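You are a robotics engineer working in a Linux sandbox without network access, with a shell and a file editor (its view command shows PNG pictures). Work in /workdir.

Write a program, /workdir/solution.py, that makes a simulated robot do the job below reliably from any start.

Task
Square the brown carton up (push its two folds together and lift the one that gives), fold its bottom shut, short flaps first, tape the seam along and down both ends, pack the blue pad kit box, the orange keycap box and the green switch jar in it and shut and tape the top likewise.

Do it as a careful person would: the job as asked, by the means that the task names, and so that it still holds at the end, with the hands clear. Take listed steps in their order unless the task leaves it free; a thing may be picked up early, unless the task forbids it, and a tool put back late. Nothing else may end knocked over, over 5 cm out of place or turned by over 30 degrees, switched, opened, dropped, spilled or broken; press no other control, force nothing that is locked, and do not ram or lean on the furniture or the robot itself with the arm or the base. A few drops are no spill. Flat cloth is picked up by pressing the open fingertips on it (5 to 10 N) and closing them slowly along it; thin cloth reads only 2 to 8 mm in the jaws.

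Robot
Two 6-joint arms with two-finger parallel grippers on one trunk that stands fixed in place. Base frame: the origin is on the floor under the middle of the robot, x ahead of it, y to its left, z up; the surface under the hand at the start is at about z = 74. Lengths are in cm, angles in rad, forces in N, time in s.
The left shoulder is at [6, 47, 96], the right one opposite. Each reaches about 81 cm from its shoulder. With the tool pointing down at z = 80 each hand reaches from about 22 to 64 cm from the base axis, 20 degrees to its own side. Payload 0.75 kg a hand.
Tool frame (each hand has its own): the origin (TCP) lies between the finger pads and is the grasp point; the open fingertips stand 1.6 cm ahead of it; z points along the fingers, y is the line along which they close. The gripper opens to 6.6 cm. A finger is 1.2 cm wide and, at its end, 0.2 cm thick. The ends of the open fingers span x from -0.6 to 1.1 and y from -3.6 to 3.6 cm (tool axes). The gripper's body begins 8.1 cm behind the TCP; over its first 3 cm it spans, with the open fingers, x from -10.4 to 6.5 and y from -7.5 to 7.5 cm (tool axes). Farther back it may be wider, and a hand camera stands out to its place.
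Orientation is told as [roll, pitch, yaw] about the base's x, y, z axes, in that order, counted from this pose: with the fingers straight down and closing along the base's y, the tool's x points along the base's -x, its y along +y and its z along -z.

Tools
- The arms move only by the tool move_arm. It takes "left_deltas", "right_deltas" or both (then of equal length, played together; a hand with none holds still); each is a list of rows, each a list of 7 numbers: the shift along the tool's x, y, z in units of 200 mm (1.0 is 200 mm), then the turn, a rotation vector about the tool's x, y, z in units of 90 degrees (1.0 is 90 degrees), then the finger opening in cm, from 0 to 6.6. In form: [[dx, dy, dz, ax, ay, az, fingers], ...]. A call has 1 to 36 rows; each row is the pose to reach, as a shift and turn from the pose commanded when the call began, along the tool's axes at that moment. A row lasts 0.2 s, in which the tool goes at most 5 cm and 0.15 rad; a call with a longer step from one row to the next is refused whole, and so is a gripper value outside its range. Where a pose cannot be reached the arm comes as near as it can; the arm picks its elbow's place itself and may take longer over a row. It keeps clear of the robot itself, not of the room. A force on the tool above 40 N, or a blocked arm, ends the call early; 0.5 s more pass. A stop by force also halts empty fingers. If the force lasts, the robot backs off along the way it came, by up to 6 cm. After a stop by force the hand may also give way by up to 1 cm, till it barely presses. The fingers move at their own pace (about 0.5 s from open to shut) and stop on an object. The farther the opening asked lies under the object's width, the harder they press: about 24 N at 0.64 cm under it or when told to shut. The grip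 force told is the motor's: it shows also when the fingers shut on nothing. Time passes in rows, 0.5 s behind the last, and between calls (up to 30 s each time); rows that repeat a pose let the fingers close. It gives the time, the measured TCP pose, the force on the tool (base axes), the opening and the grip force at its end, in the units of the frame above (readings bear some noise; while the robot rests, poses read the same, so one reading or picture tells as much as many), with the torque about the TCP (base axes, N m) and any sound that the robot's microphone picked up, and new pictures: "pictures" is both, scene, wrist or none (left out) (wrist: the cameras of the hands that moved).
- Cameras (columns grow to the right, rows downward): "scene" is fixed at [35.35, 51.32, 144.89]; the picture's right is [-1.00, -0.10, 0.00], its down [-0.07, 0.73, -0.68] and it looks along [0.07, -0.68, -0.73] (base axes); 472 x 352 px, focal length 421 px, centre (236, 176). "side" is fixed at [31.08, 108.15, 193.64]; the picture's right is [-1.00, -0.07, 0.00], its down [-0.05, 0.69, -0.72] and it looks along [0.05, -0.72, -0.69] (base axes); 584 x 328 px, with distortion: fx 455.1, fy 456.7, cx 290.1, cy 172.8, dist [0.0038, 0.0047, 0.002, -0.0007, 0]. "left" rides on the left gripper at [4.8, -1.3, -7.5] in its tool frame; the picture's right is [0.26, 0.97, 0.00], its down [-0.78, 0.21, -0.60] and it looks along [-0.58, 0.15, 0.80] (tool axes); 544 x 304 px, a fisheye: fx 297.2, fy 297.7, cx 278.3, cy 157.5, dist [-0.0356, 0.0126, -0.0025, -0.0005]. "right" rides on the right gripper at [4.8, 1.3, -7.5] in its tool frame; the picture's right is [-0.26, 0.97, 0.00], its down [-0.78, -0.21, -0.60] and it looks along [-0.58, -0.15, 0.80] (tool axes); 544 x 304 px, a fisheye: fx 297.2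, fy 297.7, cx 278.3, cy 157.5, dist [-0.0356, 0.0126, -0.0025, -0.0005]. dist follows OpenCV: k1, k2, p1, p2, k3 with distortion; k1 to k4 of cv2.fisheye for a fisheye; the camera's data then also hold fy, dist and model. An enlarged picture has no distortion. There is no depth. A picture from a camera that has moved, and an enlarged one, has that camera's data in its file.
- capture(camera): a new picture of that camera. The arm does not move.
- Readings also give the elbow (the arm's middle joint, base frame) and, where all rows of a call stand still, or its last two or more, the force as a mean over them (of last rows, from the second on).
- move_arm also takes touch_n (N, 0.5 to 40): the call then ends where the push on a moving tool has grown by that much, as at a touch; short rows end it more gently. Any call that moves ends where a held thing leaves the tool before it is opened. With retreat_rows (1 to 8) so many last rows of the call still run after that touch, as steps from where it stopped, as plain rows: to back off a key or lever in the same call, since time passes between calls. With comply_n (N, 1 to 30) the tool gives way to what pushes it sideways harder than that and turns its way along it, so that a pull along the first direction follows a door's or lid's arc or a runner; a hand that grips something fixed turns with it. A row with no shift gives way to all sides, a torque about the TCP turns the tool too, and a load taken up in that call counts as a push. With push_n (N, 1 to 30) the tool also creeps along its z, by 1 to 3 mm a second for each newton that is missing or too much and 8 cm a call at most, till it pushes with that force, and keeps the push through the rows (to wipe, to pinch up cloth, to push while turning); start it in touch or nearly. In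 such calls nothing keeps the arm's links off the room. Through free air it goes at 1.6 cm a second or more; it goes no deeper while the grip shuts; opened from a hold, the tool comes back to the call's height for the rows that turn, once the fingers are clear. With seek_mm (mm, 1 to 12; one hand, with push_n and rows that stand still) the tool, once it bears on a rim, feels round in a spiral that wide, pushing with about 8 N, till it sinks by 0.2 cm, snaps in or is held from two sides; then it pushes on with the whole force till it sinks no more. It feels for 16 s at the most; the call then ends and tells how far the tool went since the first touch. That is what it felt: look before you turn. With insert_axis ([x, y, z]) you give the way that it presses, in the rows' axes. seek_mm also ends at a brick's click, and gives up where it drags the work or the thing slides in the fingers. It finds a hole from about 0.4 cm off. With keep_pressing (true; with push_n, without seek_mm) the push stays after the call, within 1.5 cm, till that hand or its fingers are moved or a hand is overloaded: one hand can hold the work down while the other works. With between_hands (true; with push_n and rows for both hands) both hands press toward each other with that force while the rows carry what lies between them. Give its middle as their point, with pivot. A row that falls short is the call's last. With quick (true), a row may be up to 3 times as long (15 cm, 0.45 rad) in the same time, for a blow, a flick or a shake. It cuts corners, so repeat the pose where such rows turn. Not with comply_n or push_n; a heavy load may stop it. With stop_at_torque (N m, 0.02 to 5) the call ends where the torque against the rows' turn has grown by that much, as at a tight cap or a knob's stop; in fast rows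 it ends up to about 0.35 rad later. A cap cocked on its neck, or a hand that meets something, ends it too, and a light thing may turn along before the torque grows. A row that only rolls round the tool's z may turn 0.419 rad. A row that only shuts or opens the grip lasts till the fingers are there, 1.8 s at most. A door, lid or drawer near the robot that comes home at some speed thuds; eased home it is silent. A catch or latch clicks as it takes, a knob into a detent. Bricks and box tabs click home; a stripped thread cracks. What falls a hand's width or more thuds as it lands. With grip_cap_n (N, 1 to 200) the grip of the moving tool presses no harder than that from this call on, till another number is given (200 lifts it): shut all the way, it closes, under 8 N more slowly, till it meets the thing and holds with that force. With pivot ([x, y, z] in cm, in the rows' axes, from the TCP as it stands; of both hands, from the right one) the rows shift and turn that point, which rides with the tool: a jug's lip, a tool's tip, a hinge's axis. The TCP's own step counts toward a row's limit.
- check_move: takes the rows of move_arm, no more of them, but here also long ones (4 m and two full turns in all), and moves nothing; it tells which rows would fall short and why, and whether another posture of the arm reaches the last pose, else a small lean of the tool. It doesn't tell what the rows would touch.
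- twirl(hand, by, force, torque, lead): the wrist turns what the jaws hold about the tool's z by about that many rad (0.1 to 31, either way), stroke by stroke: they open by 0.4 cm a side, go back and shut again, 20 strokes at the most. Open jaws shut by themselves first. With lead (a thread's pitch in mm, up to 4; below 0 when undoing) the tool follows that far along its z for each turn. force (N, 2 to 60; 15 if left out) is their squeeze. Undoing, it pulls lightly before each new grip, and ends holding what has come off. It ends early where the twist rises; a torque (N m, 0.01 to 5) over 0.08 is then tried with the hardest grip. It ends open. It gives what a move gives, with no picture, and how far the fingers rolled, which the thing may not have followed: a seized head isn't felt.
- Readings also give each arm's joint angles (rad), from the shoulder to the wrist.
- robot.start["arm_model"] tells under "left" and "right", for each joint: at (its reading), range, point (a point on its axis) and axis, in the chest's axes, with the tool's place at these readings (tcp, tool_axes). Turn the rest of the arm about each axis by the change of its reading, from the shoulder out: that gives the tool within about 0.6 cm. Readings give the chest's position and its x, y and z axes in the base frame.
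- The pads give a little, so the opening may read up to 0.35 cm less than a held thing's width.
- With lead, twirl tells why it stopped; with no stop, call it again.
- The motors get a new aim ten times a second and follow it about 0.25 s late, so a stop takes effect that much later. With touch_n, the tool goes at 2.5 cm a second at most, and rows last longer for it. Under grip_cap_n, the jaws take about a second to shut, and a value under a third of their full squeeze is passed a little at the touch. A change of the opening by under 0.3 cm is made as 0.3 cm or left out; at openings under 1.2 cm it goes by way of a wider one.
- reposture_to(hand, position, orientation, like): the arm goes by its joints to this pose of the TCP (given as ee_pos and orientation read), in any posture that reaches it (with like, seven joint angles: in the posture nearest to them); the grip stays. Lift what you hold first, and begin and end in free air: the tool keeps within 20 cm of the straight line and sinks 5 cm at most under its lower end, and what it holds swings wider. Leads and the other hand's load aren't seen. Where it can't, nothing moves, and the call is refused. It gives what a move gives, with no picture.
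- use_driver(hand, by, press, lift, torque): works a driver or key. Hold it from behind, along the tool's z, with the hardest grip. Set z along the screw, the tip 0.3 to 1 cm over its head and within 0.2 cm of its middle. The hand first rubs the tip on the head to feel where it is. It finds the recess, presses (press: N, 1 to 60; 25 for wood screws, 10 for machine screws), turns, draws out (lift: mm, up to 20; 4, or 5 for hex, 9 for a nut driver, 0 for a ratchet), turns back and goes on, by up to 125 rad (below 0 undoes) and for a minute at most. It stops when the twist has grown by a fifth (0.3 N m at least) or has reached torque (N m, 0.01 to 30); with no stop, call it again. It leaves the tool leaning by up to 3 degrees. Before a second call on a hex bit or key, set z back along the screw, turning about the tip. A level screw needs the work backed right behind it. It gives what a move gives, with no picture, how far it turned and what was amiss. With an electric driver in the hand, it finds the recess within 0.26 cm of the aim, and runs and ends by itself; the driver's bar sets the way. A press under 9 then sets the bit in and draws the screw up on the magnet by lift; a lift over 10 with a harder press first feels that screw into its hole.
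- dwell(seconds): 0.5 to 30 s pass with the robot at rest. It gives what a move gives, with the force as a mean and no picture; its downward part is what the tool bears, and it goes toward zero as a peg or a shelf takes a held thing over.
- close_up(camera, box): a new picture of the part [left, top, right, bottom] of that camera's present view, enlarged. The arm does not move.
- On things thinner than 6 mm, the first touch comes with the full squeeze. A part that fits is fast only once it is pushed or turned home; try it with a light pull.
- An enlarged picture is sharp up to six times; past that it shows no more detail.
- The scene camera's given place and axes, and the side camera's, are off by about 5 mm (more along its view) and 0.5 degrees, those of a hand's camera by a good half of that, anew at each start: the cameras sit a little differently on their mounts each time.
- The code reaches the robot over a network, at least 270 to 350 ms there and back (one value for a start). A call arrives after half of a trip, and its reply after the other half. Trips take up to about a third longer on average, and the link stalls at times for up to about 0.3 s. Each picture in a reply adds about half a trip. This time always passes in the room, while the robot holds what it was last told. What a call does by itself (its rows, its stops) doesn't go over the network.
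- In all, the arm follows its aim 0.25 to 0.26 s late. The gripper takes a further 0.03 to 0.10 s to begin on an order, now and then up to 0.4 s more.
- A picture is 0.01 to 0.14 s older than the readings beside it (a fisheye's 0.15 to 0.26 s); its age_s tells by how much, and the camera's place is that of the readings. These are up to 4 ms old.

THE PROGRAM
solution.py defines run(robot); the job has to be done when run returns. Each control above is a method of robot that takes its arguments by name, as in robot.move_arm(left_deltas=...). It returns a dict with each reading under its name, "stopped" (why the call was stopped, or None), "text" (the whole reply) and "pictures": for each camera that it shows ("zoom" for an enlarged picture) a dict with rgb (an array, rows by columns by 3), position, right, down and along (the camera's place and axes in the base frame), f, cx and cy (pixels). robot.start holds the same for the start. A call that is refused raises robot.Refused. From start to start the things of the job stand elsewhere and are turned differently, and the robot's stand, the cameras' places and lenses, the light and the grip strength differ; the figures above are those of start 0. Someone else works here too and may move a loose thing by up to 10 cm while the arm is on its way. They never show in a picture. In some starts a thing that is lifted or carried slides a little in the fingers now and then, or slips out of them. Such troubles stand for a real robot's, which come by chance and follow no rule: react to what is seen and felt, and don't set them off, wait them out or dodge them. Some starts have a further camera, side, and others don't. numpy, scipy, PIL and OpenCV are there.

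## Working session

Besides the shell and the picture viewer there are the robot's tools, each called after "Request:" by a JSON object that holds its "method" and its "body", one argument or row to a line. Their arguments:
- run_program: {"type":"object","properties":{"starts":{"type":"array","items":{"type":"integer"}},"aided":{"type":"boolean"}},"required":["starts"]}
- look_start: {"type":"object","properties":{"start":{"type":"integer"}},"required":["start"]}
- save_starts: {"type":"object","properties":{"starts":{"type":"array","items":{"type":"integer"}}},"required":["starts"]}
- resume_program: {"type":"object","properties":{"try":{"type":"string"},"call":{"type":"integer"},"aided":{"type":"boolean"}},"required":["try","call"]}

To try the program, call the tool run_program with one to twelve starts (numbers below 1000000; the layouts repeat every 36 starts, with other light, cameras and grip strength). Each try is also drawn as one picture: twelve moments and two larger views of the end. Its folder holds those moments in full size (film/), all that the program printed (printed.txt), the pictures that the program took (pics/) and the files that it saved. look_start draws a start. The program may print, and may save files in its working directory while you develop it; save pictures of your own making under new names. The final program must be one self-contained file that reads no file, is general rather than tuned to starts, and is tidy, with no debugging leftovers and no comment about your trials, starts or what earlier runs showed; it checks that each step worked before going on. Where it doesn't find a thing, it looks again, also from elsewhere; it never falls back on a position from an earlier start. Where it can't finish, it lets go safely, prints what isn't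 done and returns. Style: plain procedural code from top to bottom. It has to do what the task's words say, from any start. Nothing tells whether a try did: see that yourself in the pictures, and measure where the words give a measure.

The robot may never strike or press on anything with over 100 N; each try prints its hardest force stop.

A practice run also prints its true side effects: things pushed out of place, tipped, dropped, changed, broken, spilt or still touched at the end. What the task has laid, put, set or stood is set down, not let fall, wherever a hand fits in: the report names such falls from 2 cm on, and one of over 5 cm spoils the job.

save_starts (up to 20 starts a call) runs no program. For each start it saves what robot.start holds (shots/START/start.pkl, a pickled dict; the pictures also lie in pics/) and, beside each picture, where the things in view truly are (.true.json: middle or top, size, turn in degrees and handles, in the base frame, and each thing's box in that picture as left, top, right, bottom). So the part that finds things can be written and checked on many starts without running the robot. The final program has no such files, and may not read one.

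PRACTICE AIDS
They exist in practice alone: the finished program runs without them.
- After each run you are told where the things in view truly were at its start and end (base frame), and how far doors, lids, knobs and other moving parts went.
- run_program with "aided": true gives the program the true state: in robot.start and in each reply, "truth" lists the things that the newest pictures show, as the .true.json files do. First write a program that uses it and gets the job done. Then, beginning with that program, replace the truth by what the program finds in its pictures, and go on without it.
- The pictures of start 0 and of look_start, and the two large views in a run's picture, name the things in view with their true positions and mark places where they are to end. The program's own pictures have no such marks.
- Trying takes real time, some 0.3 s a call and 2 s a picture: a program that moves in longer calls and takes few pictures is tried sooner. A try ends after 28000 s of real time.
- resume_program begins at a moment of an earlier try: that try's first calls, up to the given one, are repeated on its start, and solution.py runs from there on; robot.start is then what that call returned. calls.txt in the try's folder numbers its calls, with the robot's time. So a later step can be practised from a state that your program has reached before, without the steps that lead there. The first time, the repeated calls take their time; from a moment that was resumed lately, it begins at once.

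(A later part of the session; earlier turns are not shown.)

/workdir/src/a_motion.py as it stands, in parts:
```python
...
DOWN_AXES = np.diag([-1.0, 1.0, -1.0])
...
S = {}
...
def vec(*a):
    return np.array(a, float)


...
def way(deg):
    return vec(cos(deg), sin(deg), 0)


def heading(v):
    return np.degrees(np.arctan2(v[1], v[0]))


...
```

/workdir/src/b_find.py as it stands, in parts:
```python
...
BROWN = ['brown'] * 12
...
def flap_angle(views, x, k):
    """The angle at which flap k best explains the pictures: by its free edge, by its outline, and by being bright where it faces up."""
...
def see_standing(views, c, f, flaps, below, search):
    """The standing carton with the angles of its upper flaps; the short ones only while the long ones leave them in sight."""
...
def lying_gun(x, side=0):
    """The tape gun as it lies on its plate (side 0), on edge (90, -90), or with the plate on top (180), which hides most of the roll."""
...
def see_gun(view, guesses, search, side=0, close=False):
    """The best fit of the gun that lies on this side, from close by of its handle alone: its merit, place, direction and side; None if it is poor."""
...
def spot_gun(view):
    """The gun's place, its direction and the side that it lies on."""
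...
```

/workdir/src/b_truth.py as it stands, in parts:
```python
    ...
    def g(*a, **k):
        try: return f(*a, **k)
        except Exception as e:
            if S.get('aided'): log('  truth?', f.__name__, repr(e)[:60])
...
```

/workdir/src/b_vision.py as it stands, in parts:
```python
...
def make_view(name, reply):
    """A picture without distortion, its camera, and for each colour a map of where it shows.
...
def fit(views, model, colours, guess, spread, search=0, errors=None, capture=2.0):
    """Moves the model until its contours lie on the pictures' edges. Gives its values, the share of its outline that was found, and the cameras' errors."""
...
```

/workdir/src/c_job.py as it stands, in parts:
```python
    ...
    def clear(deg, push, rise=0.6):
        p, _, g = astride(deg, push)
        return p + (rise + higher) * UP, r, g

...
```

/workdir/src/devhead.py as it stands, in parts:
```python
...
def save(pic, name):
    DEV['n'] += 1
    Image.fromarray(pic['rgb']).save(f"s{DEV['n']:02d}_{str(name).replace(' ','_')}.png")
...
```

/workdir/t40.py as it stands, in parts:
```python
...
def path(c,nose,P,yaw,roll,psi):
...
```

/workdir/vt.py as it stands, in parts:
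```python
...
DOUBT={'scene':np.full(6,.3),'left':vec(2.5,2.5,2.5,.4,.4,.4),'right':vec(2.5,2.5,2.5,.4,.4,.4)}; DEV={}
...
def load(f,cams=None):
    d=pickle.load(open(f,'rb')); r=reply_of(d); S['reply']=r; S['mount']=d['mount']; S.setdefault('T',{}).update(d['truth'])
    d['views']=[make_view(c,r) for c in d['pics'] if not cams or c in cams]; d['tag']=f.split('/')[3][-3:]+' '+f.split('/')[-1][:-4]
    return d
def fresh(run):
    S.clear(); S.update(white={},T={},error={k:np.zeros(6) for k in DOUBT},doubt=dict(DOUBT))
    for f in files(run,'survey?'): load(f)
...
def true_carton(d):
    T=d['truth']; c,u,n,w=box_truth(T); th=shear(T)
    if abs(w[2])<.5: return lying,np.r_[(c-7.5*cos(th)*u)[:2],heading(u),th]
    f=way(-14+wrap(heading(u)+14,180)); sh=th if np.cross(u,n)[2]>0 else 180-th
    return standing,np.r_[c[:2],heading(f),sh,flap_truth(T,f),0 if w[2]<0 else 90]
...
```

View /tmp/sheet.png

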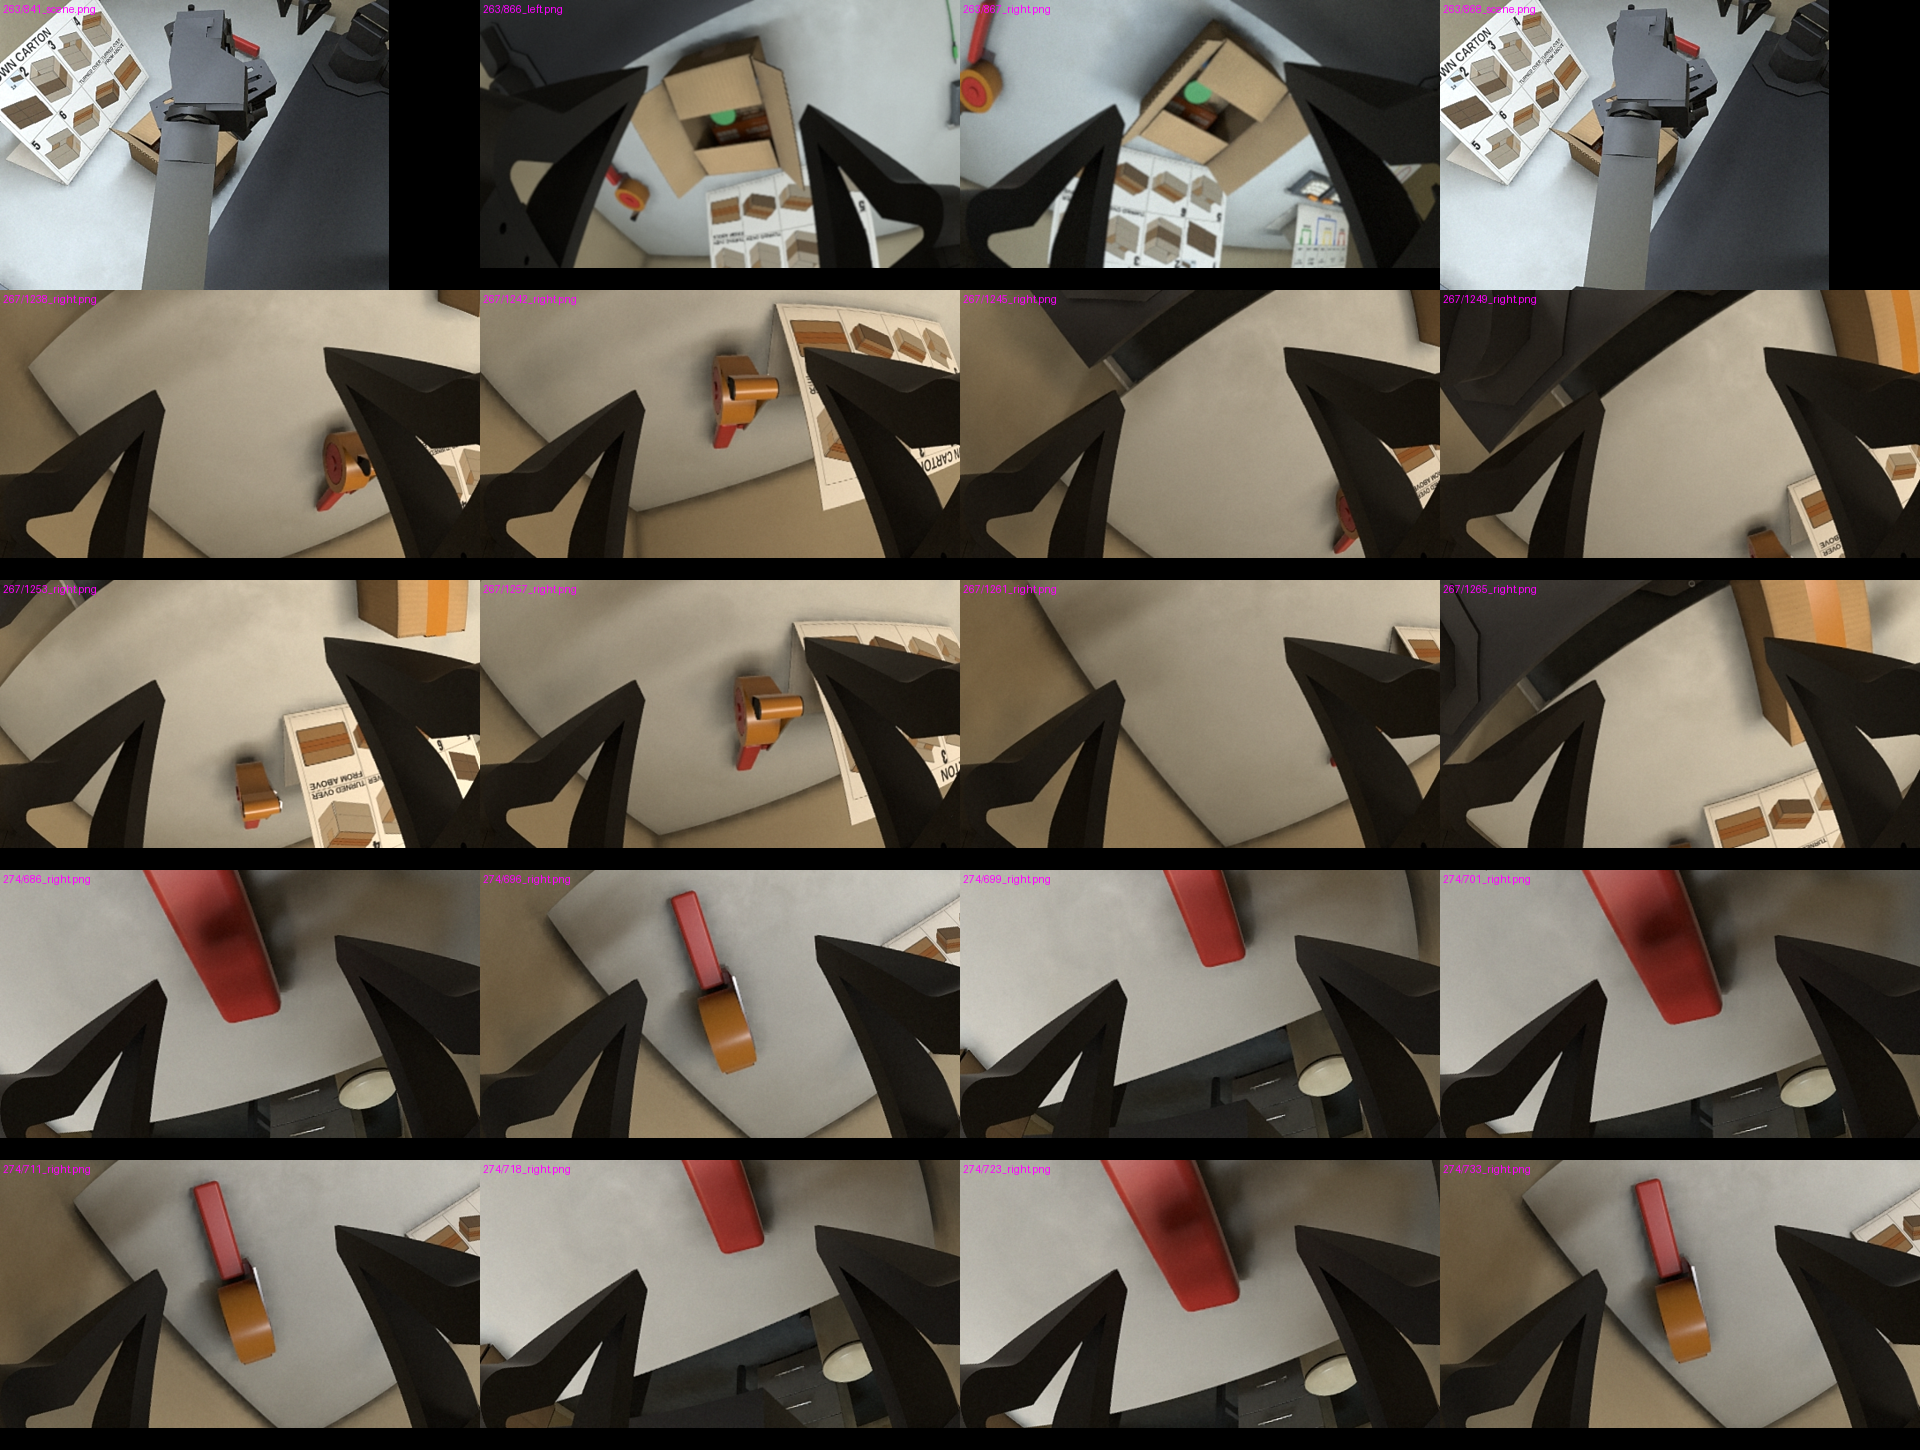

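```bash
cd /workdir; python3 - <<'E'
import glob,os,subprocess,collections
runs=collections.defaultdict(list)
for d in glob.glob('runs/*_start*'):
    runs[os.path.basename(d).split('_')[0]].append(d)
def st(f,k): 
    try: return int(subprocess.check_output(['stat','-c',k,f]))
    except: return 0
for r in sorted(runs)[-50:]:
    ds=runs[r]
    if len(ds)<2 and not os.path.exists(ds[0]+'/calls.txt'): continue
    b=min(st(d,'%W') for d in ds); e=max(st(d+'/film.png','%W') for d in ds)
    n=max(len(open(d+'/calls.txt').readlines()) if os.path.exists(d+'/calls.txt') else 0 for d in ds)
    p=max(len(glob.glob(d+'/pics/*.png')) for d in ds)
    if p>150: print(r,len(ds),'starts',n,'calls',p,'pics',round((e-b)/60,1),'min')
E
cat vt.py | head -40; sed -n 655,680p runs/119_start274/calls.txt | tr '\n' ';'; sed -n 43,57p src/c_job.py; sed -n 65,103p src/b_find.py; sed -n 713,728p src/c_job.py; sed -n 59,98p src/b_vision.py; cat runs/119_start274/pics/723_right.json | tr -d ' \n'; echo;  cat runs/119_start274/pics/718_right.json | tr -d ' \n'
```

```text
074 12 starts 2617 calls 1024 pics 83.9 min
082 12 starts 2083 calls 791 pics 56.0 min
083 12 starts 1829 calls 569 pics 48.8 min
084 5 starts 512 calls 254 pics 14.4 min
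085 7 starts 813 calls 429 pics 25.9 min
086 12 starts 1792 calls 621 pics 50.1 min
089 12 starts 1571 calls 228 pics 50.9 min
090 10 starts 2829 calls 1168 pics 84.8 min
095 1 starts 962 calls 167 pics 10.8 min
099 12 starts 1359 calls 196 pics 38.4 min
105 1 starts 824 calls 190 pics 19.1 min
106 12 starts 1247 calls 175 pics 34.9 min
107 12 starts 1450 calls 204 pics 38.0 min
111 12 starts 1505 calls 216 pics 43.7 min
112 12 starts 1242 calls 177 pics 40.0 min
114 1 starts 1334 calls 303 pics 18.4 min
117 12 starts 1243 calls 184 pics 41.5 min
119 12 starts 1393 calls 198 pics 43.1 min
# offline vision test helpers
import sys,glob,pickle,time,os
from dm import montage
src=''.join(open(f'/workdir/src/{p}.py').read() for p in ('a_motion','b_vision','b_find','c_job') if os.path.exists(f'/workdir/src/{p}.py'))
exec(compile(src,'lib','exec'))
np.set_printoptions(precision=1,suppress=True,linewidth=200)
DOUBT={'scene':np.full(6,.3),'left':vec(2.5,2.5,2.5,.4,.4,.4),'right':vec(2.5,2.5,2.5,.4,.4,.4)}; DEV={}
_t=open('/workdir/src/b_truth.py').read()
import re
for fn in ('box_truth','shear','flap_truth'): exec(re.search(r'def %s\(.*?\n\n\n'%fn,_t,re.S).group(0))
def runs(pat='06[45]_*'): return sorted(glob.glob('/workdir/runs/'+pat))
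def files(run,pat): return sorted(glob.glob(f'{run}/data/*_{pat}.pkl'),key=lambda f:int(f.split('/')[-1].split('_')[0]))
def reply_of(d):
    r={'pictures':d['pics']}
    for h in HANDS:
        p,R=d['pose'][h]; r[h+'_ee_pos']=p; r[h+'_orientation']=Rot.from_matrix(R@DOWN_AXES).as_euler('xyz'); r[h+'_opening']=d['opening'][h]
    return r
def load(f,cams=None):
    d=pickle.load(open(f,'rb')); r=reply_of(d); S['reply']=r; S['mount']=d['mount']; S.setdefault('T',{}).update(d['truth'])
    d['views']=[make_view(c,r) for c in d['pics'] if not cams or c in cams]; d['tag']=f.split('/')[3][-3:]+' '+f.split('/')[-1][:-4]
    return d
def fresh(run):
    S.clear(); S.update(white={},T={},error={k:np.zeros(6) for k in DOUBT},doubt=dict(DOUBT))
    for f in files(run,'survey?'): load(f)
def draw(view,parts,colours=None,bg=None,crop=True):
    im=(view['rgb'] if bg is None else np.dstack([view[bg]*255]*3)).astype(np.uint8).copy(); im[view['clear']<.5]=(im[view['clear']<.5]*.5+np.array([0,0,70])).astype(np.uint8)
    im=cv2.resize(im,None,fx=2,fy=2); P=contours(view,parts); off,sure=match_edges(view,P,colours or ['brown']*len(parts),3)
    for p,o,s,k in zip(P['pixels'],P['outer'],sure,off): cv2.circle(im,tuple(np.round(p*2+.5).astype(int)),2,((0,255,0) if o else (0,200,255)) if s>.2 and abs(k)<1.6 else ((255,0,0) if o else (255,0,255)),-1)
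    if crop and len(P['pixels']):
        m=((P['pixels'].min(0)+P['pixels'].max(0))).astype(int); h=max(int(np.ptp(P['pixels'],axis=0).max())+30,60)
        im=cv2.resize(cv2.getRectSubPix(im,(2*h,2*h),tuple(m.astype(float))),(400,400),interpolation=cv2.INTER_AREA)
    return im
def true_carton(d):
    T=d['truth']; c,u,n,w=box_truth(T); th=shear(T)
    if abs(w[2])<.5: return lying,np.r_[(c-7.5*cos(th)*u)[:2],heading(u),th]
    f=way(-14+wrap(heading(u)+14,180)); sh=th if np.cross(u,n)[2]>0 else 180-th
    return standing,np.r_[c[:2],heading(f),sh,flap_truth(T,f),0 if w[2]<0 else 90]
def true_gun(d,f):
    g=d['truth'].get('red tape gun'); l=np.cross(UP,f); F=np.column_stack([f,l,UP]); e=F.T@(vec(*g['handles'][0])-vec(*g['centre']))
    le=np.degrees(np.arctan2(-e[0],e[2]))-10.6; side=np.degrees(np.arcsin(e[1]/9.35))
655 1266.9 s capture;656 1278.4 s move_arm;657 1279.6 s move_arm;658 1280.7 s move_arm;659 1281.7 s move_arm;660 1282.7 s move_arm;661 1283.0 s capture;662 1285.0 s move_arm;663 1286.1 s move_arm;664 1287.1 s move_arm;665 1288.2 s move_arm;666 1288.5 s capture;667 1291.1 s move_arm;668 1293.7 s move_arm;669 1295.0 s move_arm;670 1296.2 s move_arm;671 1297.7 s move_arm;672 1299.1 s move_arm;673 1301.4 s move_arm;674 1308.3 s move_arm;675 1309.4 s reposture_to;676 1309.8 s capture;677 1317.4 s move_arm;678 1320.9 s move_arm;679 1321.9 s reposture_to;680 1323.0 s reposture_to;def find_standing(c, f, top, *states):
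    """The standing carton, its flaps being about as in one of these states: its place, direction and flap angles; and the views of it."""
    for shift, search, spins in ((0, 6, [0]), (3, 12, [0]), (-3, 16, [0, 45, 90, -45])):
        views = look_at(c + shift * f, top - TABLE - 5)
        fits = [see_standing(views, c, turn(UP, spin) @ f, flaps, 0 if top > TABLE + WALL + FLAP else 90, search) for flaps in states for spin in spins]
        x, share, errors = best_fit(views, standing, BROWN, fits)
        told_standing(x, share)  #dev
        if share > 0.45:
            learn(views, errors)
            S['carton'] = x
            return at(x, TABLE), way(x[2]), x[4:8], list(map(corrected, views, errors))
        states += tuple(np.r_[states[0][:2], longs] for longs in ((0, 50), (50, 0), (0, 0)) if shift == 0)
    raise Failed('the carton does not stand as it should')


def flap_angle(views, x, k):
    """The angle at which flap k best explains the pictures: by its free edge, by its outline, and by being bright where it faces up."""
    angles = np.arange(-60, 140 if k < 6 else 96, 3.0)
    others = [part for i, part in enumerate(standing(x)) if i != k and not (k > 5 and i in (4, 5) and x[i] > 60)]
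    flaps = np.array([standing(np.r_[x[:k], angle, x[k + 1:]])[k] for angle in angles])[:, :, None, None]
    hinge, side, length, thick = flaps[:, 0], *(flaps[:, i] - flaps[:, 0] for i in (4, 2, 1))
    grid = hinge + thick / 2 + np.linspace(0.06, 0.94, 12)[:, None, None] * side + vec(0.15, 0.35, 0.55, 0.75, 0.9, 1)[:, None] * length
    score = np.zeros(len(angles))
    for view in views:
        pixels, rays = project(view, grid), grid - view['place']
        seen = (sample(view['clear'], pixels) > 0.9) & ~hidden(view, grid, others)
        facing = np.sum(thick * rays, -1) / np.linalg.norm(rays, axis=-1) / BOARD
        brown, lit = sample(view['brown'], pixels), ramp(sample(view['light'], pixels), -0.75, -0.45)
        shade = abs(lit - ramp(-np.sign(facing) * thick[..., 2] / BOARD, 0.1, 0.45))
        face = np.where(sample(cover(view, others), pixels), 0.4 * (brown - 1), 2 * brown - 1) - 0.6 * shade * brown
        across = (pixels[:, -1, -1] - pixels[:, 0, -1])[:, None, None, ::-1] * (1, -1)
        line = np.log(sample(view['rgb'], pixels[:, :, -1:] + across / np.linalg.norm(across, axis=-1, keepdims=True) * np.arange(-3, 4)[:, None]) + 8)
        step = np.linalg.norm(line[:, :, 2:] - line[:, :, :-2], axis=-1) * vec(0.6, 0.9, 1, 0.9, 0.6)
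        score += np.sum((face * seen * abs(facing))[..., :-1], (1, 2)) * 0.4 + np.sum((ramp(step.max(-1), 0.04, 0.3) - 0.35) * seen[..., -1], 1)
    return angles[score.argmax()]


def see_standing(views, c, f, flaps, below, search):
    """The standing carton with the angles of its upper flaps; the short ones only while the long ones leave them in sight."""
    guesses = [np.r_[c[:2], heading(f) + yaw, 90 + shear, flaps, below] for yaw in range(-21, 22, 7) for shear in (0, -9)]
    loose = min(flaps) < 90
    x, share, errors = locate(views, standing, BROWN, guesses, np.r_[5, 5, 10, 5, [4 * loose] * 4, 0], search)
    for _ in range(3 * loose):
        before = x.copy()
        for k in (6, 7, 4, 5):
            if k > 5 or max(x[6:8]) < 25:
                x[k] = flap_angle(list(map(corrected, views, errors)), x, k)
        changed = abs(x - before).max() > 8
        x, share, errors = fit(views, standing, BROWN, x, vec(5, 5, 10, 5, 2, 2, 2, 2, 0), 0, errors, 2 * (changed or share < 0.6))
        if not changed:
            break
    return x, share, errors


def gun_path(c, nose):
    """From the lying gun's handle up to where it has swung against the hand, which lies back on the way to keep the gun nearly level."""
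    tcp = at(c, TABLE + 2.9) + turn(UP, heading(nose)) @ GUN_GRIP
    options = sorted(((yaw, roll) for yaw in range(-10, 11, 2) for roll in range(-6, 7, 2)), key=np.linalg.norm)
    for back in range(35, -1, -5):
        for yaw, roll in options:
            r = turn(UP, yaw) @ turn(nose, roll) @ axes(-UP, nose)
            path = [(at(tcp + 5 * (a / 62) ** 2 * nose, TABLE + 20.85 * sin(a + 8)), turn(np.cross(nose, UP), back * a / (62 - back)) @ r)
                    for a in np.linspace(0, 62 - back, 5)]
            path.append((path[-1][0] + UP, path[-1][1]))
            q = np.array([joints('right', *p) for p in path + [(path[-1][0] + 12 * UP, path[-1][1]), (tcp + 9 * UP, r)]])
            if np.ptp(q[:, 5]) < 1.2 and np.abs(q[:, 5]).max() < HIGH[5] - 0.06 and q[:, 4].min() > 0.2:
                return path
    raise Failed('the tape gun is out of reach')


def make_view(name, reply):
    """A picture without distortion, its camera, and for each colour a map of where it shows.

    The tints a and b are the logarithms of red over green and of green over blue. Where red is overexposed, b tells a.
    White is what the camera shows of the table; a hand's camera learns it only while it looks down.
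    """
    picture = reply['pictures'][name]
    rgb, f, centre = picture['rgb'].astype(np.float32), picture['f'], vec(picture['cx'], picture['cy']) - 0.5
    seen = np.ones(rgb.shape[:2], np.float32)
    view = dict(name=name, place=vec(*picture['position']), axes=np.column_stack([picture[k] for k in ('right', 'down', 'along')]), f=f)
    if picture.get('model') == 'fisheye':
        lens = np.array([[f, 0, centre[0]], [0, picture['fy'], centre[1]], [0, 0, 1]])
        centre = vec(360, 200)
        maps = cv2.fisheye.initUndistortRectifyMap(lens, vec(*picture['dist']), np.eye(3), np.array([[f, 0, 360], [0, f, 200], [0, 0, 1.0]]), (720, 400), cv2.CV_32FC1)
        rgb, seen = cv2.remap(rgb, *maps, cv2.INTER_CUBIC, borderMode=cv2.BORDER_REPLICATE).clip(0, 255), cv2.remap(seen, *maps, cv2.INTER_NEAREST)
    view.update(centre=centre, seen=seen, pivot=view['place'], tool=view['axes'], error=S['error'][name], doubt=S['doubt'][name])
    if name in HANDS:
        p, r = reading(reply, name)
        view.update(pivot=p, tool=r)
        seen[cover(view, [p + ((FINGER + (0, reply[name + '_opening'] / 2, 0)) * (1, side, 1)) @ r.T for side in (-1, 1)]) > 0] = 0
    logs = np.log(cv2.GaussianBlur(rgb, (0, 0), 0.8) + 4)
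    light, a, b = logs.mean(2), logs[..., 0] - logs[..., 1], logs[..., 1] - logs[..., 2]
    pale = (seen > 0) & (light > 4.7) & (np.hypot(a, b - 0.05) < 0.18)
    grey = pale & (rgb.max(2) < 252)
    if (name not in HANDS or view['axes'][2, 2] < -0.6) and grey.sum() > S['white'].get(name, (0,))[0]:
        S['white'][name] = (grey.sum(), np.median(a[grey]), np.median(b[grey]), np.median(light[pale]))
    _, a0, b0, light0 = S['white'].get(name, (0, 0, 0.05, 5.3))
    a, b, light = a - a0, b - b0, light - light0
    burnt = logs[..., 0] > np.log(246)
    a[burnt], b[burnt] = np.maximum(a, np.interp(b, *WARM_TINTS.T))[burnt], np.maximum(b, 0)[burnt]
    dark = cv2.morphologyEx(((light < -1.05) & (abs(cv2.blur(a, (3, 3))) < 0.13)).astype(np.uint8), cv2.MORPH_OPEN, np.ones((3, 3)))
    red, amber = ramp(a - b, 0.2, 0.4) * ramp(a, 0.3, 0.45), ramp(a, 0.26, 0.34) * ramp(b - a, 0.1, 0.2) * ramp(b, 0.45, 0.6)
    view.update(rgb=cv2.GaussianBlur(rgb, (0, 0), 0.6), light=light, a=a, b=b, clear=seen * (1 - dark), red=red, gun=np.maximum(red, amber),
                tape=np.maximum(ramp(light, -0.8, -1.2), ramp(a, 0.36, 0.48)), any=np.ones_like(a),
                brown=ramp(a, 0.09, 0.18) * ramp(b, 0.1, 0.22) * ramp(a, 0.52, 0.42) * (1 - dark),
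                orange=solid(seen * ramp(a, 0.22, 0.32) * ramp(1.2 * a - b, -0.04, 0.03) * ramp(b - 0.45 * a, 0, 0.06)),
                blue=solid(seen * ramp(a, -0.12, -0.26) * ramp(b, 0.02, -0.08)), green=ramp(a, -0.15, -0.3) * ramp(b, 0.1, 0.25))
    return view


{"position":[40.8,-72.23,88.06],"right":[-0.4831,-0.8755,0.0027],"down":[-0.7005,0.3884,0.5987],"along":[-0.5253,0.2874,-0.801],"f":297.2,"cx":278.3,"cy":157.5,"fy":297.7,"dist":[-0.0356,0.0126,-0.0025,-0.0005],"model":"fisheye","age_s":0.195}
{"position":[40.86,-71.65,93.79],"right":[-0.4822,-0.8761,-0.0002],"down":[-0.6956,0.3828,0.6079],"along":[-0.5325,0.2932,-0.794],"f":297.2,"cx":278.3,"cy":157.5,"fy":297.7,"dist":[-0.0356,0.0126,-0.0025,-0.0005],"model":"fisheye","age_s":0.174}
```

```bash
cd /workdir; export OMP_NUM_THREADS=1 OPENBLAS_NUM_THREADS=1; cat > /tmp/rp.py <<'E'
import sys,json,glob,os
os.chdir('/workdir'); sys.path.insert(0,'/workdir')
exec(open('vt.py').read().split('def files')[0])
from PIL import Image
CAM={'right':(vec(4.8,1.3,-7.5),np.array([[-.26,.97,0],[-.78,-.21,-.6],[-.58,-.15,.8]]).T),'left':(vec(4.8,-1.3,-7.5),np.array([[.26,.97,0],[-.78,.21,-.6],[-.58,.15,.8]]).T)}
def view_of(f):
    n=f.split('_')[-1][:-4]; j=json.load(open(f[:-4]+'.json')); j['rgb']=np.array(Image.open(f).convert('RGB')); r={'pictures':{n:j}}
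    if n in CAM:
        A=np.column_stack([j[k] for k in ('right','down','along')]); R=Rot.from_matrix(A@np.linalg.inv(CAM[n][1])).as_matrix()
        r[n+'_ee_pos']=vec(*j['position'])-R@CAM[n][0]; r[n+'_orientation']=Rot.from_matrix(R@DOWN_AXES).as_euler('xyz'); r[n+'_opening']=6.6
    v=make_view(n,r); return v
def pics(s): return sorted(glob.glob(f'runs/119_start{s}/pics/*.png'),key=lambda f:int(os.path.basename(f).split('_')[0]))
S.clear(); S.update(white={},T={},error={k:np.zeros(6) for k in DOUBT},doubt=dict(DOUBT))
s=sys.argv[1]; P=pics(s)
for f in P[:9]: view_of(f)
if s=='274':
    DEV['v']=0
    for f in P[-7:]:
        v=view_of(f); print(os.path.basename(f),'tcp',v['pivot'],flush=True)
        if v['place'][2]>100: g=spot_gun(v); print('   ',g); print('    handle',lying_gun(np.r_[g[0][:2],heading(g[1])],g[2])[5].mean(0), np.ptp(lying_gun(np.r_[g[0][:2],heading(g[1])],g[2])[5],axis=0))
        elif 'g' in dir(): print('   close',see_gun(v,[np.r_[g[0][:2],heading(g[1])]],4.5,g[2],True))
else:
    for k in (-9,-6,-3):
        vs=[view_of(f) for f in (P[k:k+3] if k<-3 else P[k:])]
        x,share,err=see_standing(vs,vec(35,-3.2,74),way(-10),vec(85,85,-35,-35),90,6); print(os.path.basename(P[k]),x,share,flush=True)
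E
(timeout 70 python3 /tmp/rp.py 274 > /tmp/o274 2>&1 &  timeout 70 python3 /tmp/rp.py 263 > /tmp/o263 2>&1; wait); cat /tmp/o274 /tmp/o263; sed -n 700,819p runs/119_start263/calls.txt | grep -n capture | tr '\n' ';'; sed -n 21,27p src/c_job.py; sed -n 600,636p src/c_job.py; sed -n 134,145p src/a_motion.py; grep -n "SHORT_STEPS =" -A3 src/c_job.py
```

```text
Traceback (most recent call last):
  File "/tmp/rp.py", line 15, in <module>
    for f in P[:9]: view_of(f)
                    ~~~~~~~^^^
  File "/tmp/rp.py", line 11, in view_of
    v=make_view(n,r); return v
  File "lib", line 379, in make_view
KeyError: 'side'
Traceback (most recent call last):
  File "/tmp/rp.py", line 15, in <module>
    for f in P[:9]: view_of(f)
                    ~~~~~~~^^^
  File "/tmp/rp.py", line 11, in view_of
    v=make_view(n,r); return v
  File "lib", line 379, in make_view
KeyError: 'side'
3:702 1235.0 s capture;5:704 1236.9 s capture;11:710 1248.9 s capture;12:711 1249.5 s capture;30:729 1277.5 s capture;31:730 1278.0 s capture;32:731 1278.6 s capture;61:760 1322.4 s capture;62:761 1322.9 s capture;63:762 1323.5 s capture;88:787 1364.7 s capture;89:788 1365.2 s capture;90:789 1365.8 s capture;115:814 1406.8 s capture;116:815 1407.4 s capture;117:816 1407.9 s capture;def look_at(c, height):
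    """Both hands' cameras look down at a place from either side."""
    eyes = {h: vec(np.clip(c[0] - 20, 14, 24), SIDE[h] * max(SIDE[h] * c[1] + 19, 8), TABLE + 39.5 + 0.8 * height) for h in HANDS}
    go_clear(**{h: look_pose(h, eyes[h], at(c, TABLE + height)) for h in HANDS})
    return look('left', 'right', 'scene')


def flap_push(place, steps):
    """Pushes flaps through these steps, making up for what each arm trails; tells whether they went freely."""
    trail = {h: np.zeros(3) for h in HANDS}
    for step in map(both, steps):
        goals = {h: flap_pose(h, *place, *s) for h, s in step.items()}
        for _ in range(3):
            stopped = move(**{h: (p - trail[h], r, g) for h, ((p, r, g), _) in goals.items()}, step=0.7)
            flap_note(step, place) if DEV.get('flaps') else None  #dev
            if stopped or any(opening(h) > abs(s[2]) + 0.8 or held_up(h) > 3.5 for h, s in step.items()):
                log('  flap blocked'); flap_note(step, place); zoom('blocked', at(place[0], place[2] + 2), 17)  #dev
                return False
            behind = 0
            for h, ((p, _, _), along) in goals.items():
                miss = trail[h] + 0.8 * (pose(h)[0] - p)
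                miss -= (miss @ along) * along * (step[h][0] < 100)
                miss *= min(1, 3 / max(np.linalg.norm(miss), 1e-6))
                behind = max(behind, np.linalg.norm(miss - trail[h]) * (step[h][0] < 60))
                trail[h] = miss
            if behind < 0.5:
                break
    return True


def flap_leave():
    move(**{h: (*pose(h), 4.5) for h in HANDS}, step=1.5)
    move(**{h: within_reach(h, at(pose(h)[0], 103), pose(h)[1]) for h in HANDS}, step=1.5)


SHORT_STEPS = [(-24, 5, 5, 8, 24), (5, 5, 4.4, 14, 24), (20, 5, 4.4, 17, 23), (36, 5, 4.4, 21, 20), (54, 5, 4.4, 26, 15),
               (72, 5, 4.4, 29, 10), (90, 5, 4.4, 30, 7), (98, 4.8, 2.6, 27, 6), (108, 4.6, 0, 22, 6), (122, 4.5, 0, 15, 5),
               (133, 4.4, 0, 11, 5), (142, 4.3, 0, 7, 5), (149, 4.3, 0, 5, 5), (155, 4.3, 0, 4, 5)]
LONG_STEPS = [(-35, 5.2, 4.8, 28, 0), (-15, 5, 4.4, 28, 0), (5, 5.2, 4.2, 30, 0), (15, 5.2, 4.2, 32, 0), (25, 5.2, 4.2, 36, 0), (36, 5.2, 4.2, 40, 0),
              (48, 5.1, 4.2, 46, 0), (62, 5, 3.6, 51, 0), (78, 4.8, 2.6, 50, 0), (93, 4.8, 1.6, 46, 0)]
LONG_HOLD = [(94, 4, 0, 42, 0), (99, 4, 0, 42, 0)]
LONG_RELEASE = [(70, 5, 1.6, 44, 0), (45, 5.2, 1.6, 42, 0), (30, 5.5, 1.6, 42, 0, 5)]


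def reachable(hand, p, r, margin=0.1):
    q, hull = joints(hand, p, r), p + HAND_HULL @ r.T
    off_platform = np.all((hull[:, 0] > 21) | (hull[:, 2] > 85))
    return bool(stretch(hand, p, r) <= REACH and off_platform and np.all((q > LOW + margin) & (q < HIGH - margin)))


def within_reach(hand, p, r):
    """The pose, leant toward the arm's shoulder as far as it has to be."""
    axis = np.cross(UP, shoulder(hand) - p)
    return next((p, turn(axis, lean) @ r) for lean in range(0, 41, 2) if stretch(hand, p, turn(axis, lean) @ r) < REACH or lean == 40)


628:SHORT_STEPS = [(-24, 5, 5, 8, 24), (5, 5, 4.4, 14, 24), (20, 5, 4.4, 17, 23), (36, 5, 4.4, 21, 20), (54, 5, 4.4, 26, 15),
629-               (72, 5, 4.4, 29, 10), (90, 5, 4.4, 30, 7), (98, 4.8, 2.6, 27, 6), (108, 4.6, 0, 22, 6), (122, 4.5, 0, 15, 5),
630-               (133, 4.4, 0, 11, 5), (142, 4.3, 0, 7, 5), (149, 4.3, 0, 5, 5), (155, 4.3, 0, 4, 5)]
631-LONG_STEPS = [(-35, 5.2, 4.8, 28, 0), (-15, 5, 4.4, 28, 0), (5, 5.2, 4.2, 30, 0), (15, 5.2, 4.2, 32, 0), (25, 5.2, 4.2, 36, 0), (36, 5.2, 4.2, 40, 0),
```

```bash
cd /workdir; export OMP_NUM_THREADS=1 OPENBLAS_NUM_THREADS=1; sed -i "s|pics/\*.png'),key|pics/*[te].png'),key|; s|^for f in P\[:9\]: view_of(f)|P=[f for f in P if 'side' not in f]\nfor f in P[:9]: view_of(f)|" /tmp/rp.py
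(timeout 60 python3 /tmp/rp.py 274 > /tmp/o274 2>&1 &  timeout 60 python3 /tmp/rp.py 263 > /tmp/o263 2>&1; wait); cat /tmp/o274 /tmp/o263; python3 - <<'E'
from PIL import Image, ImageDraw
import glob,os
def P(s): return sorted(glob.glob(f'runs/119_start{s}/pics/*.png'),key=lambda f:int(os.path.basename(f).split('_')[0]))
a=[f for f in P(274) if 'right' in f][-52:-28:2]
b=[f for f in P(263) if 'left' in f][-4:]
W,H=400,224
im=Image.new('RGB',(W*4,H*4)); d=ImageDraw.Draw(im)
for i,f in enumerate(a+b):
    x=Image.open(f).convert('RGB'); x.thumbnail((W,H)); im.paste(x,(i%4*W,i//4*H)); d.text((i%4*W+3,i//4*H+3),f.split('start')[1],fill=(255,0,255))
im.save('/tmp/sheet.png')
E
```

```text
696_right.png tcp [ 34.1 -66.8 102.1]
    (array([ 45.8, -70.1,  74. ]), array([ 1. , -0.2,  0. ]), 90)
    handle [ 37.2 -68.6  75.9] [13.2  5.4  3.4]
699_right.png tcp [ 37.  -68.2  86.4]
   close (np.float64(77.28676377284614), array([ 47.8, -70. ,  74. ]), array([ 1. , -0.1,  0. ]), 90)
701_right.png tcp [ 36.9 -68.7  80.4]
   close (np.float64(95.0258073752758), array([ 47.4, -69.3,  74. ]), array([ 1. , -0.1,  0. ]), 90)
711_right.png tcp [ 33.5 -68.1 102.1]
    (array([ 45.6, -71. ,  74. ]), array([ 1. , -0.2,  0. ]), 90)
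    handle [ 37.  -69.3  75.9] [13.2  5.8  3.4]
718_right.png tcp [ 36.4 -69.2  86.4]
   close (np.float64(75.41356102382409), array([ 47.5, -71.3,  74. ]), array([ 1. , -0.2,  0. ]), 90)
723_right.png tcp [ 36.4 -69.8  80.6]
   close (np.float64(95.72235602930007), array([ 47.1, -70.5,  74. ]), array([ 1. , -0.2,  0. ]), 90)
733_right.png tcp [ 33.1 -69.2 102.3]
    (array([ 44.9, -72.7,  74. ]), array([ 1. , -0.2,  0. ]), 90)
    handle [ 36.4 -70.6  75.9] [13.3  6.3  3.4]
812_left.png [ 34.4  -3.4 -11.   91.8 -19.6  83.2 -32.3 -33.3  90. ] 0.691558439313122
839_left.png [ 34.5  -3.5 -11.5  92.  -18.5  81.  -32.4 -33.1  90. ] 0.6798679845548912
866_left.png [ 34.6  -3.4 -11.4  91.9 -19.2  82.8 -34.8 -33.6  90. ] 0.7040816302582258
```

View /tmp/sheet.png

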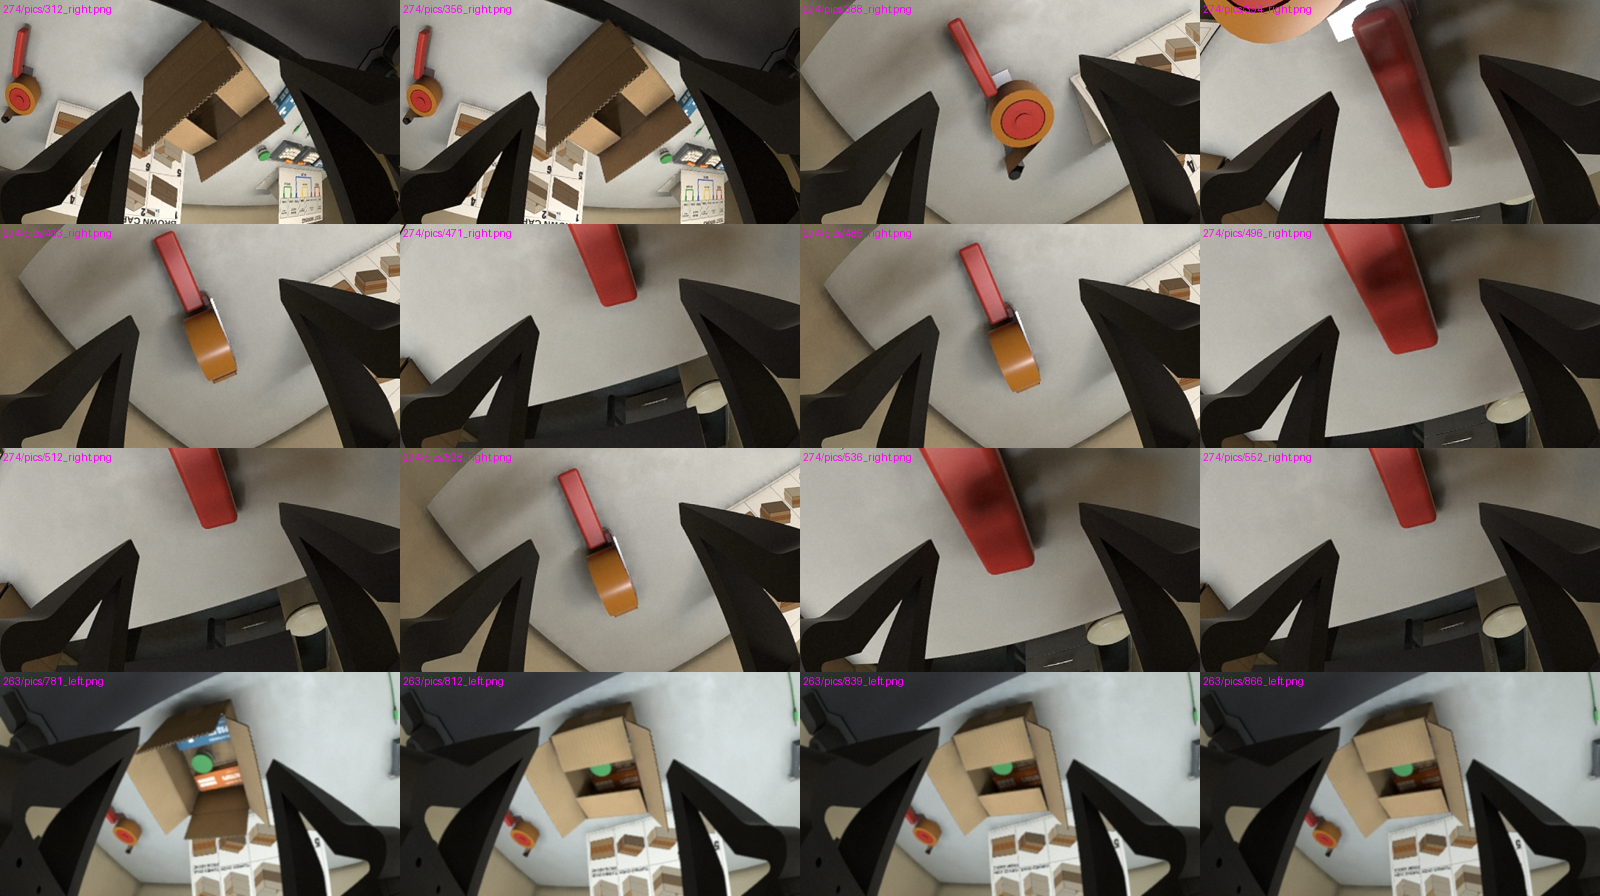

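```bash
cd /workdir; export OMP_NUM_THREADS=1 OPENBLAS_NUM_THREADS=1; cat > /tmp/rp2.py <<'E'
t=open('/tmp/rp.py').read().split("if s=='274'")[0]; exec(t)
import inspect,re
code=re.search(r'def flap_angle.*?\n\n\n',open('src/b_find.py').read(),re.S).group(0).replace('def flap_angle','def scores').replace('return angles[score.argmax()]','return angles,score')
exec(code)
for k in (-12,-9,-3):
    vs=[view_of(f) for f in (P[k:k+3] if k<-3 else P[k:])]
    x,share,err=see_standing(vs,vec(35,-3.2,74),way(-10),vec(85,85,-35,-35) if k>-12 else vec(0,0,-35,-35),90,6); print(os.path.basename(P[k]),x,share)
    vs=list(map(corrected,vs,err))
    for name,v in [(v['name'],[v]) for v in vs]+[('all',vs)]:
        a,sc=scores(v,x,4); print('  ',name,'open',a[a<40][sc[a<40].argmax()],sc[a<40].max().round(1),'folded',a[a>60][sc[a>60].argmax()],sc[a>60].max().round(1))
E
timeout 40 python3 /tmp/rp2.py 263; sed -n 168,216p src/a_motion.py; sed -n 274,283p src/a_motion.py
```

```text
781_left.png [ 34.8  -3.4  -9.5  92.3  -2.9  -0.8 -33.3 -32.8  90. ] 0.6876971587138891
   left open -3.0 7.2 folded 138.0 2.6
   right open 0.0 3.6 folded 120.0 0.2
   scene open -6.0 4.0 folded 138.0 -5.2
   all open -3.0 13.8 folded 138.0 -4.7
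812_left.png [ 34.4  -3.4 -11.   91.8 -19.6  83.2 -32.3 -33.3  90. ] 0.691558439313122
   left open -18.0 5.3 folded 84.0 7.6
   right open -9.0 2.6 folded 78.0 6.7
   scene open -21.0 7.5 folded 138.0 -2.4
   all open -18.0 11.0 folded 78.0 6.0
866_left.png [ 34.6  -3.4 -11.4  91.9 -19.1  82.8 -34.7 -33.6  90. ] 0.7040816302582258
   left open -18.0 5.3 folded 87.0 7.7
   right open -9.0 2.6 folded 78.0 6.7
   scene open -24.0 6.3 folded 138.0 -4.6
   all open -18.0 9.8 folded 81.0 4.9
def move(left=None, right=None, step=3.0, spin=0.11, **options):
    """Plays way points (position, axes, opening; None keeps a value) in step; tells why it stopped, if it did."""
    paths = {h: p if isinstance(p, list) else [p] for h, p in zip(HANDS, (left, right)) if p is not None}
    rows = {h: [] for h in paths}
    last = {h: (*S['aim'][h], S['grip'][h]) for h in paths}
    for i in range(max(map(len, paths.values()))):
        goal = {}
        for h, path in paths.items():
            point = (*path[min(i, len(path) - 1)], None)
            goal[h] = tuple(last[h][k] if point[k] is None else point[k] for k in range(3))
        gaps = np.max([gap(last[h], goal[h]) for h in paths], axis=0)
        n = int(max(1, np.ceil(gaps[0] / step - 1e-6), np.ceil(gaps[1] / spin - 1e-6)))
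        for h in paths:
            rows[h] += [(*blend(last[h], goal[h], k / n), goal[h][2]) for k in range(1, n + 1)]
        last = goal
    for i in range(0, max(map(len, rows.values())), 36):
        deltas = {h + '_deltas': [] for h in paths}
        for h in paths:
            p0, r0 = S['cmd'][h]
            for p, r, S['grip'][h] in rows[h][i:i + 36]:
                before, goal = S['cmd'][h], lead(h, p, r)
                p, r = S['cmd'][h] = blend(before, goal, 1 / max(1, *(gap(before, goal) / vec(4.8, 0.146))))
                row = np.r_[r0.T @ (p - p0) / 20, Rot.from_matrix(r0.T @ r).as_rotvec() / (np.pi / 2), S['grip'][h]]
                deltas[h + '_deltas'].append(row.tolist())
        reply = S['reply'] = S['robot'].move_arm(**deltas, **options)
        S['rips'] += reply['text'].count(' rip')
        if reply['stopped'] or 'out of reach' in reply['text']:
            for h in paths:
                S['aim'][h], S['sense'][h] = pose(h), np.zeros(6)
                lead(h, *pose(h))
            return reply['stopped'] or 'out of reach'
    return None


def shifted(hand, by, g=None):
    p, r = S['aim'][hand]
    return p + by, r, g


def fingers(g, hands, **options):
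    move(**{h: [(None, None, g)] * 2 for h in hands}, **options)


def wait(seconds):
    while seconds > 0:
        S['reply'] = S['robot'].dwell(seconds=float(np.clip(seconds, 0.5, 30)))
        seconds -= 30


def go_clear(**goals):
    """Lifts the hands above everything on the table and takes them, open, to these poses."""
    low = {h: within_reach(h, at(S['aim'][h][0], 104), S['aim'][h][1]) for h in goals if S['aim'][h][0][2] < 103}
    if low:
        move(**low)
    travel(**{h: (*goal, OPEN) for h, goal in goals.items()})
    for h in goals:
        reposture(h, *goals[h])
```

```bash
cd /workdir; export OMP_NUM_THREADS=1 OPENBLAS_NUM_THREADS=1; cat > /tmp/rg.py <<'E'
import sys,os,time,re
os.chdir('/workdir'); sys.path.insert(0,'/workdir')
exec(open('vt.py').read())
code=re.search(r'def flap_angle.*?\n\n\n',open('src/b_find.py').read(),re.S).group(0).replace('def flap_angle','def scores').replace('return angles[score.argmax()]','return angles,score')
exec(code)
t0=time.time(); out=[]
R=(runs('117_*')+runs('112_*')+runs('111_*'))[int(sys.argv[1])::2]
for run in R:
    if time.time()-t0>50: break
    try: fresh(run)
    except Exception as e: continue
    for f in sorted(glob.glob(run+'/data/*.pkl')):
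        if time.time()-t0>50: break
        raw=pickle.load(open(f,'rb'))
        if not {'left','right','scene'}<=set(raw['pics']) or 'survey' in f: continue
        try:
            m,x=true_carton(raw)
            if m is not standing or not np.all(np.isfinite(x)) or max(x[6:8])>=25: continue
            d=load(f,('left','right','scene'))
            y,share,err=fit(d['views'],standing,BROWN,x,vec(5,5,10,5,2,2,2,2,0),3)
        except Exception as e: continue
        if share<.45: continue
        vs=list(map(corrected,d['views'],err))
        for k in (4,5):
            sc={v['name']:scores([v],y,k) for v in vs}; a=sc['left'][0]
            out.append([x[k]]+[a[(sc['left'][1]+sc['right'][1]+w*sc['scene'][1]).argmax()]-x[k] for w in (1,.5,.3,0)])
np.save(f'/tmp/rg{sys.argv[1]}.npy',out)
E
(timeout 70 python3 /tmp/rg.py 0 & timeout 70 python3 /tmp/rg.py 1; wait) 2>&1 | tail -5; python3 -c "
import numpy as np
o=np.vstack([np.load(f'/tmp/rg{i}.npy') for i in (0,1)]); print(len(o), (o[:,0]>60).sum())
print('weights 1 .5 .3 0: >15 deg',(abs(o[:,1:])>15).sum(0),' >8',(abs(o[:,1:])>8).sum(0),' median',np.median(abs(o[:,1:]),0).round(1)); print(o[(abs(o[:,1:])>15).any(1)].round())"
```

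```text
Traceback (most recent call last):
  File "<string>", line 3, in <module>
    o=np.vstack([np.load(f'/tmp/rg{i}.npy') for i in (0,1)]); print(len(o), (o[:,0]>60).sum())
                                                                             ~^^^^^
IndexError: index 0 is out of bounds for axis 1 with size 0
```

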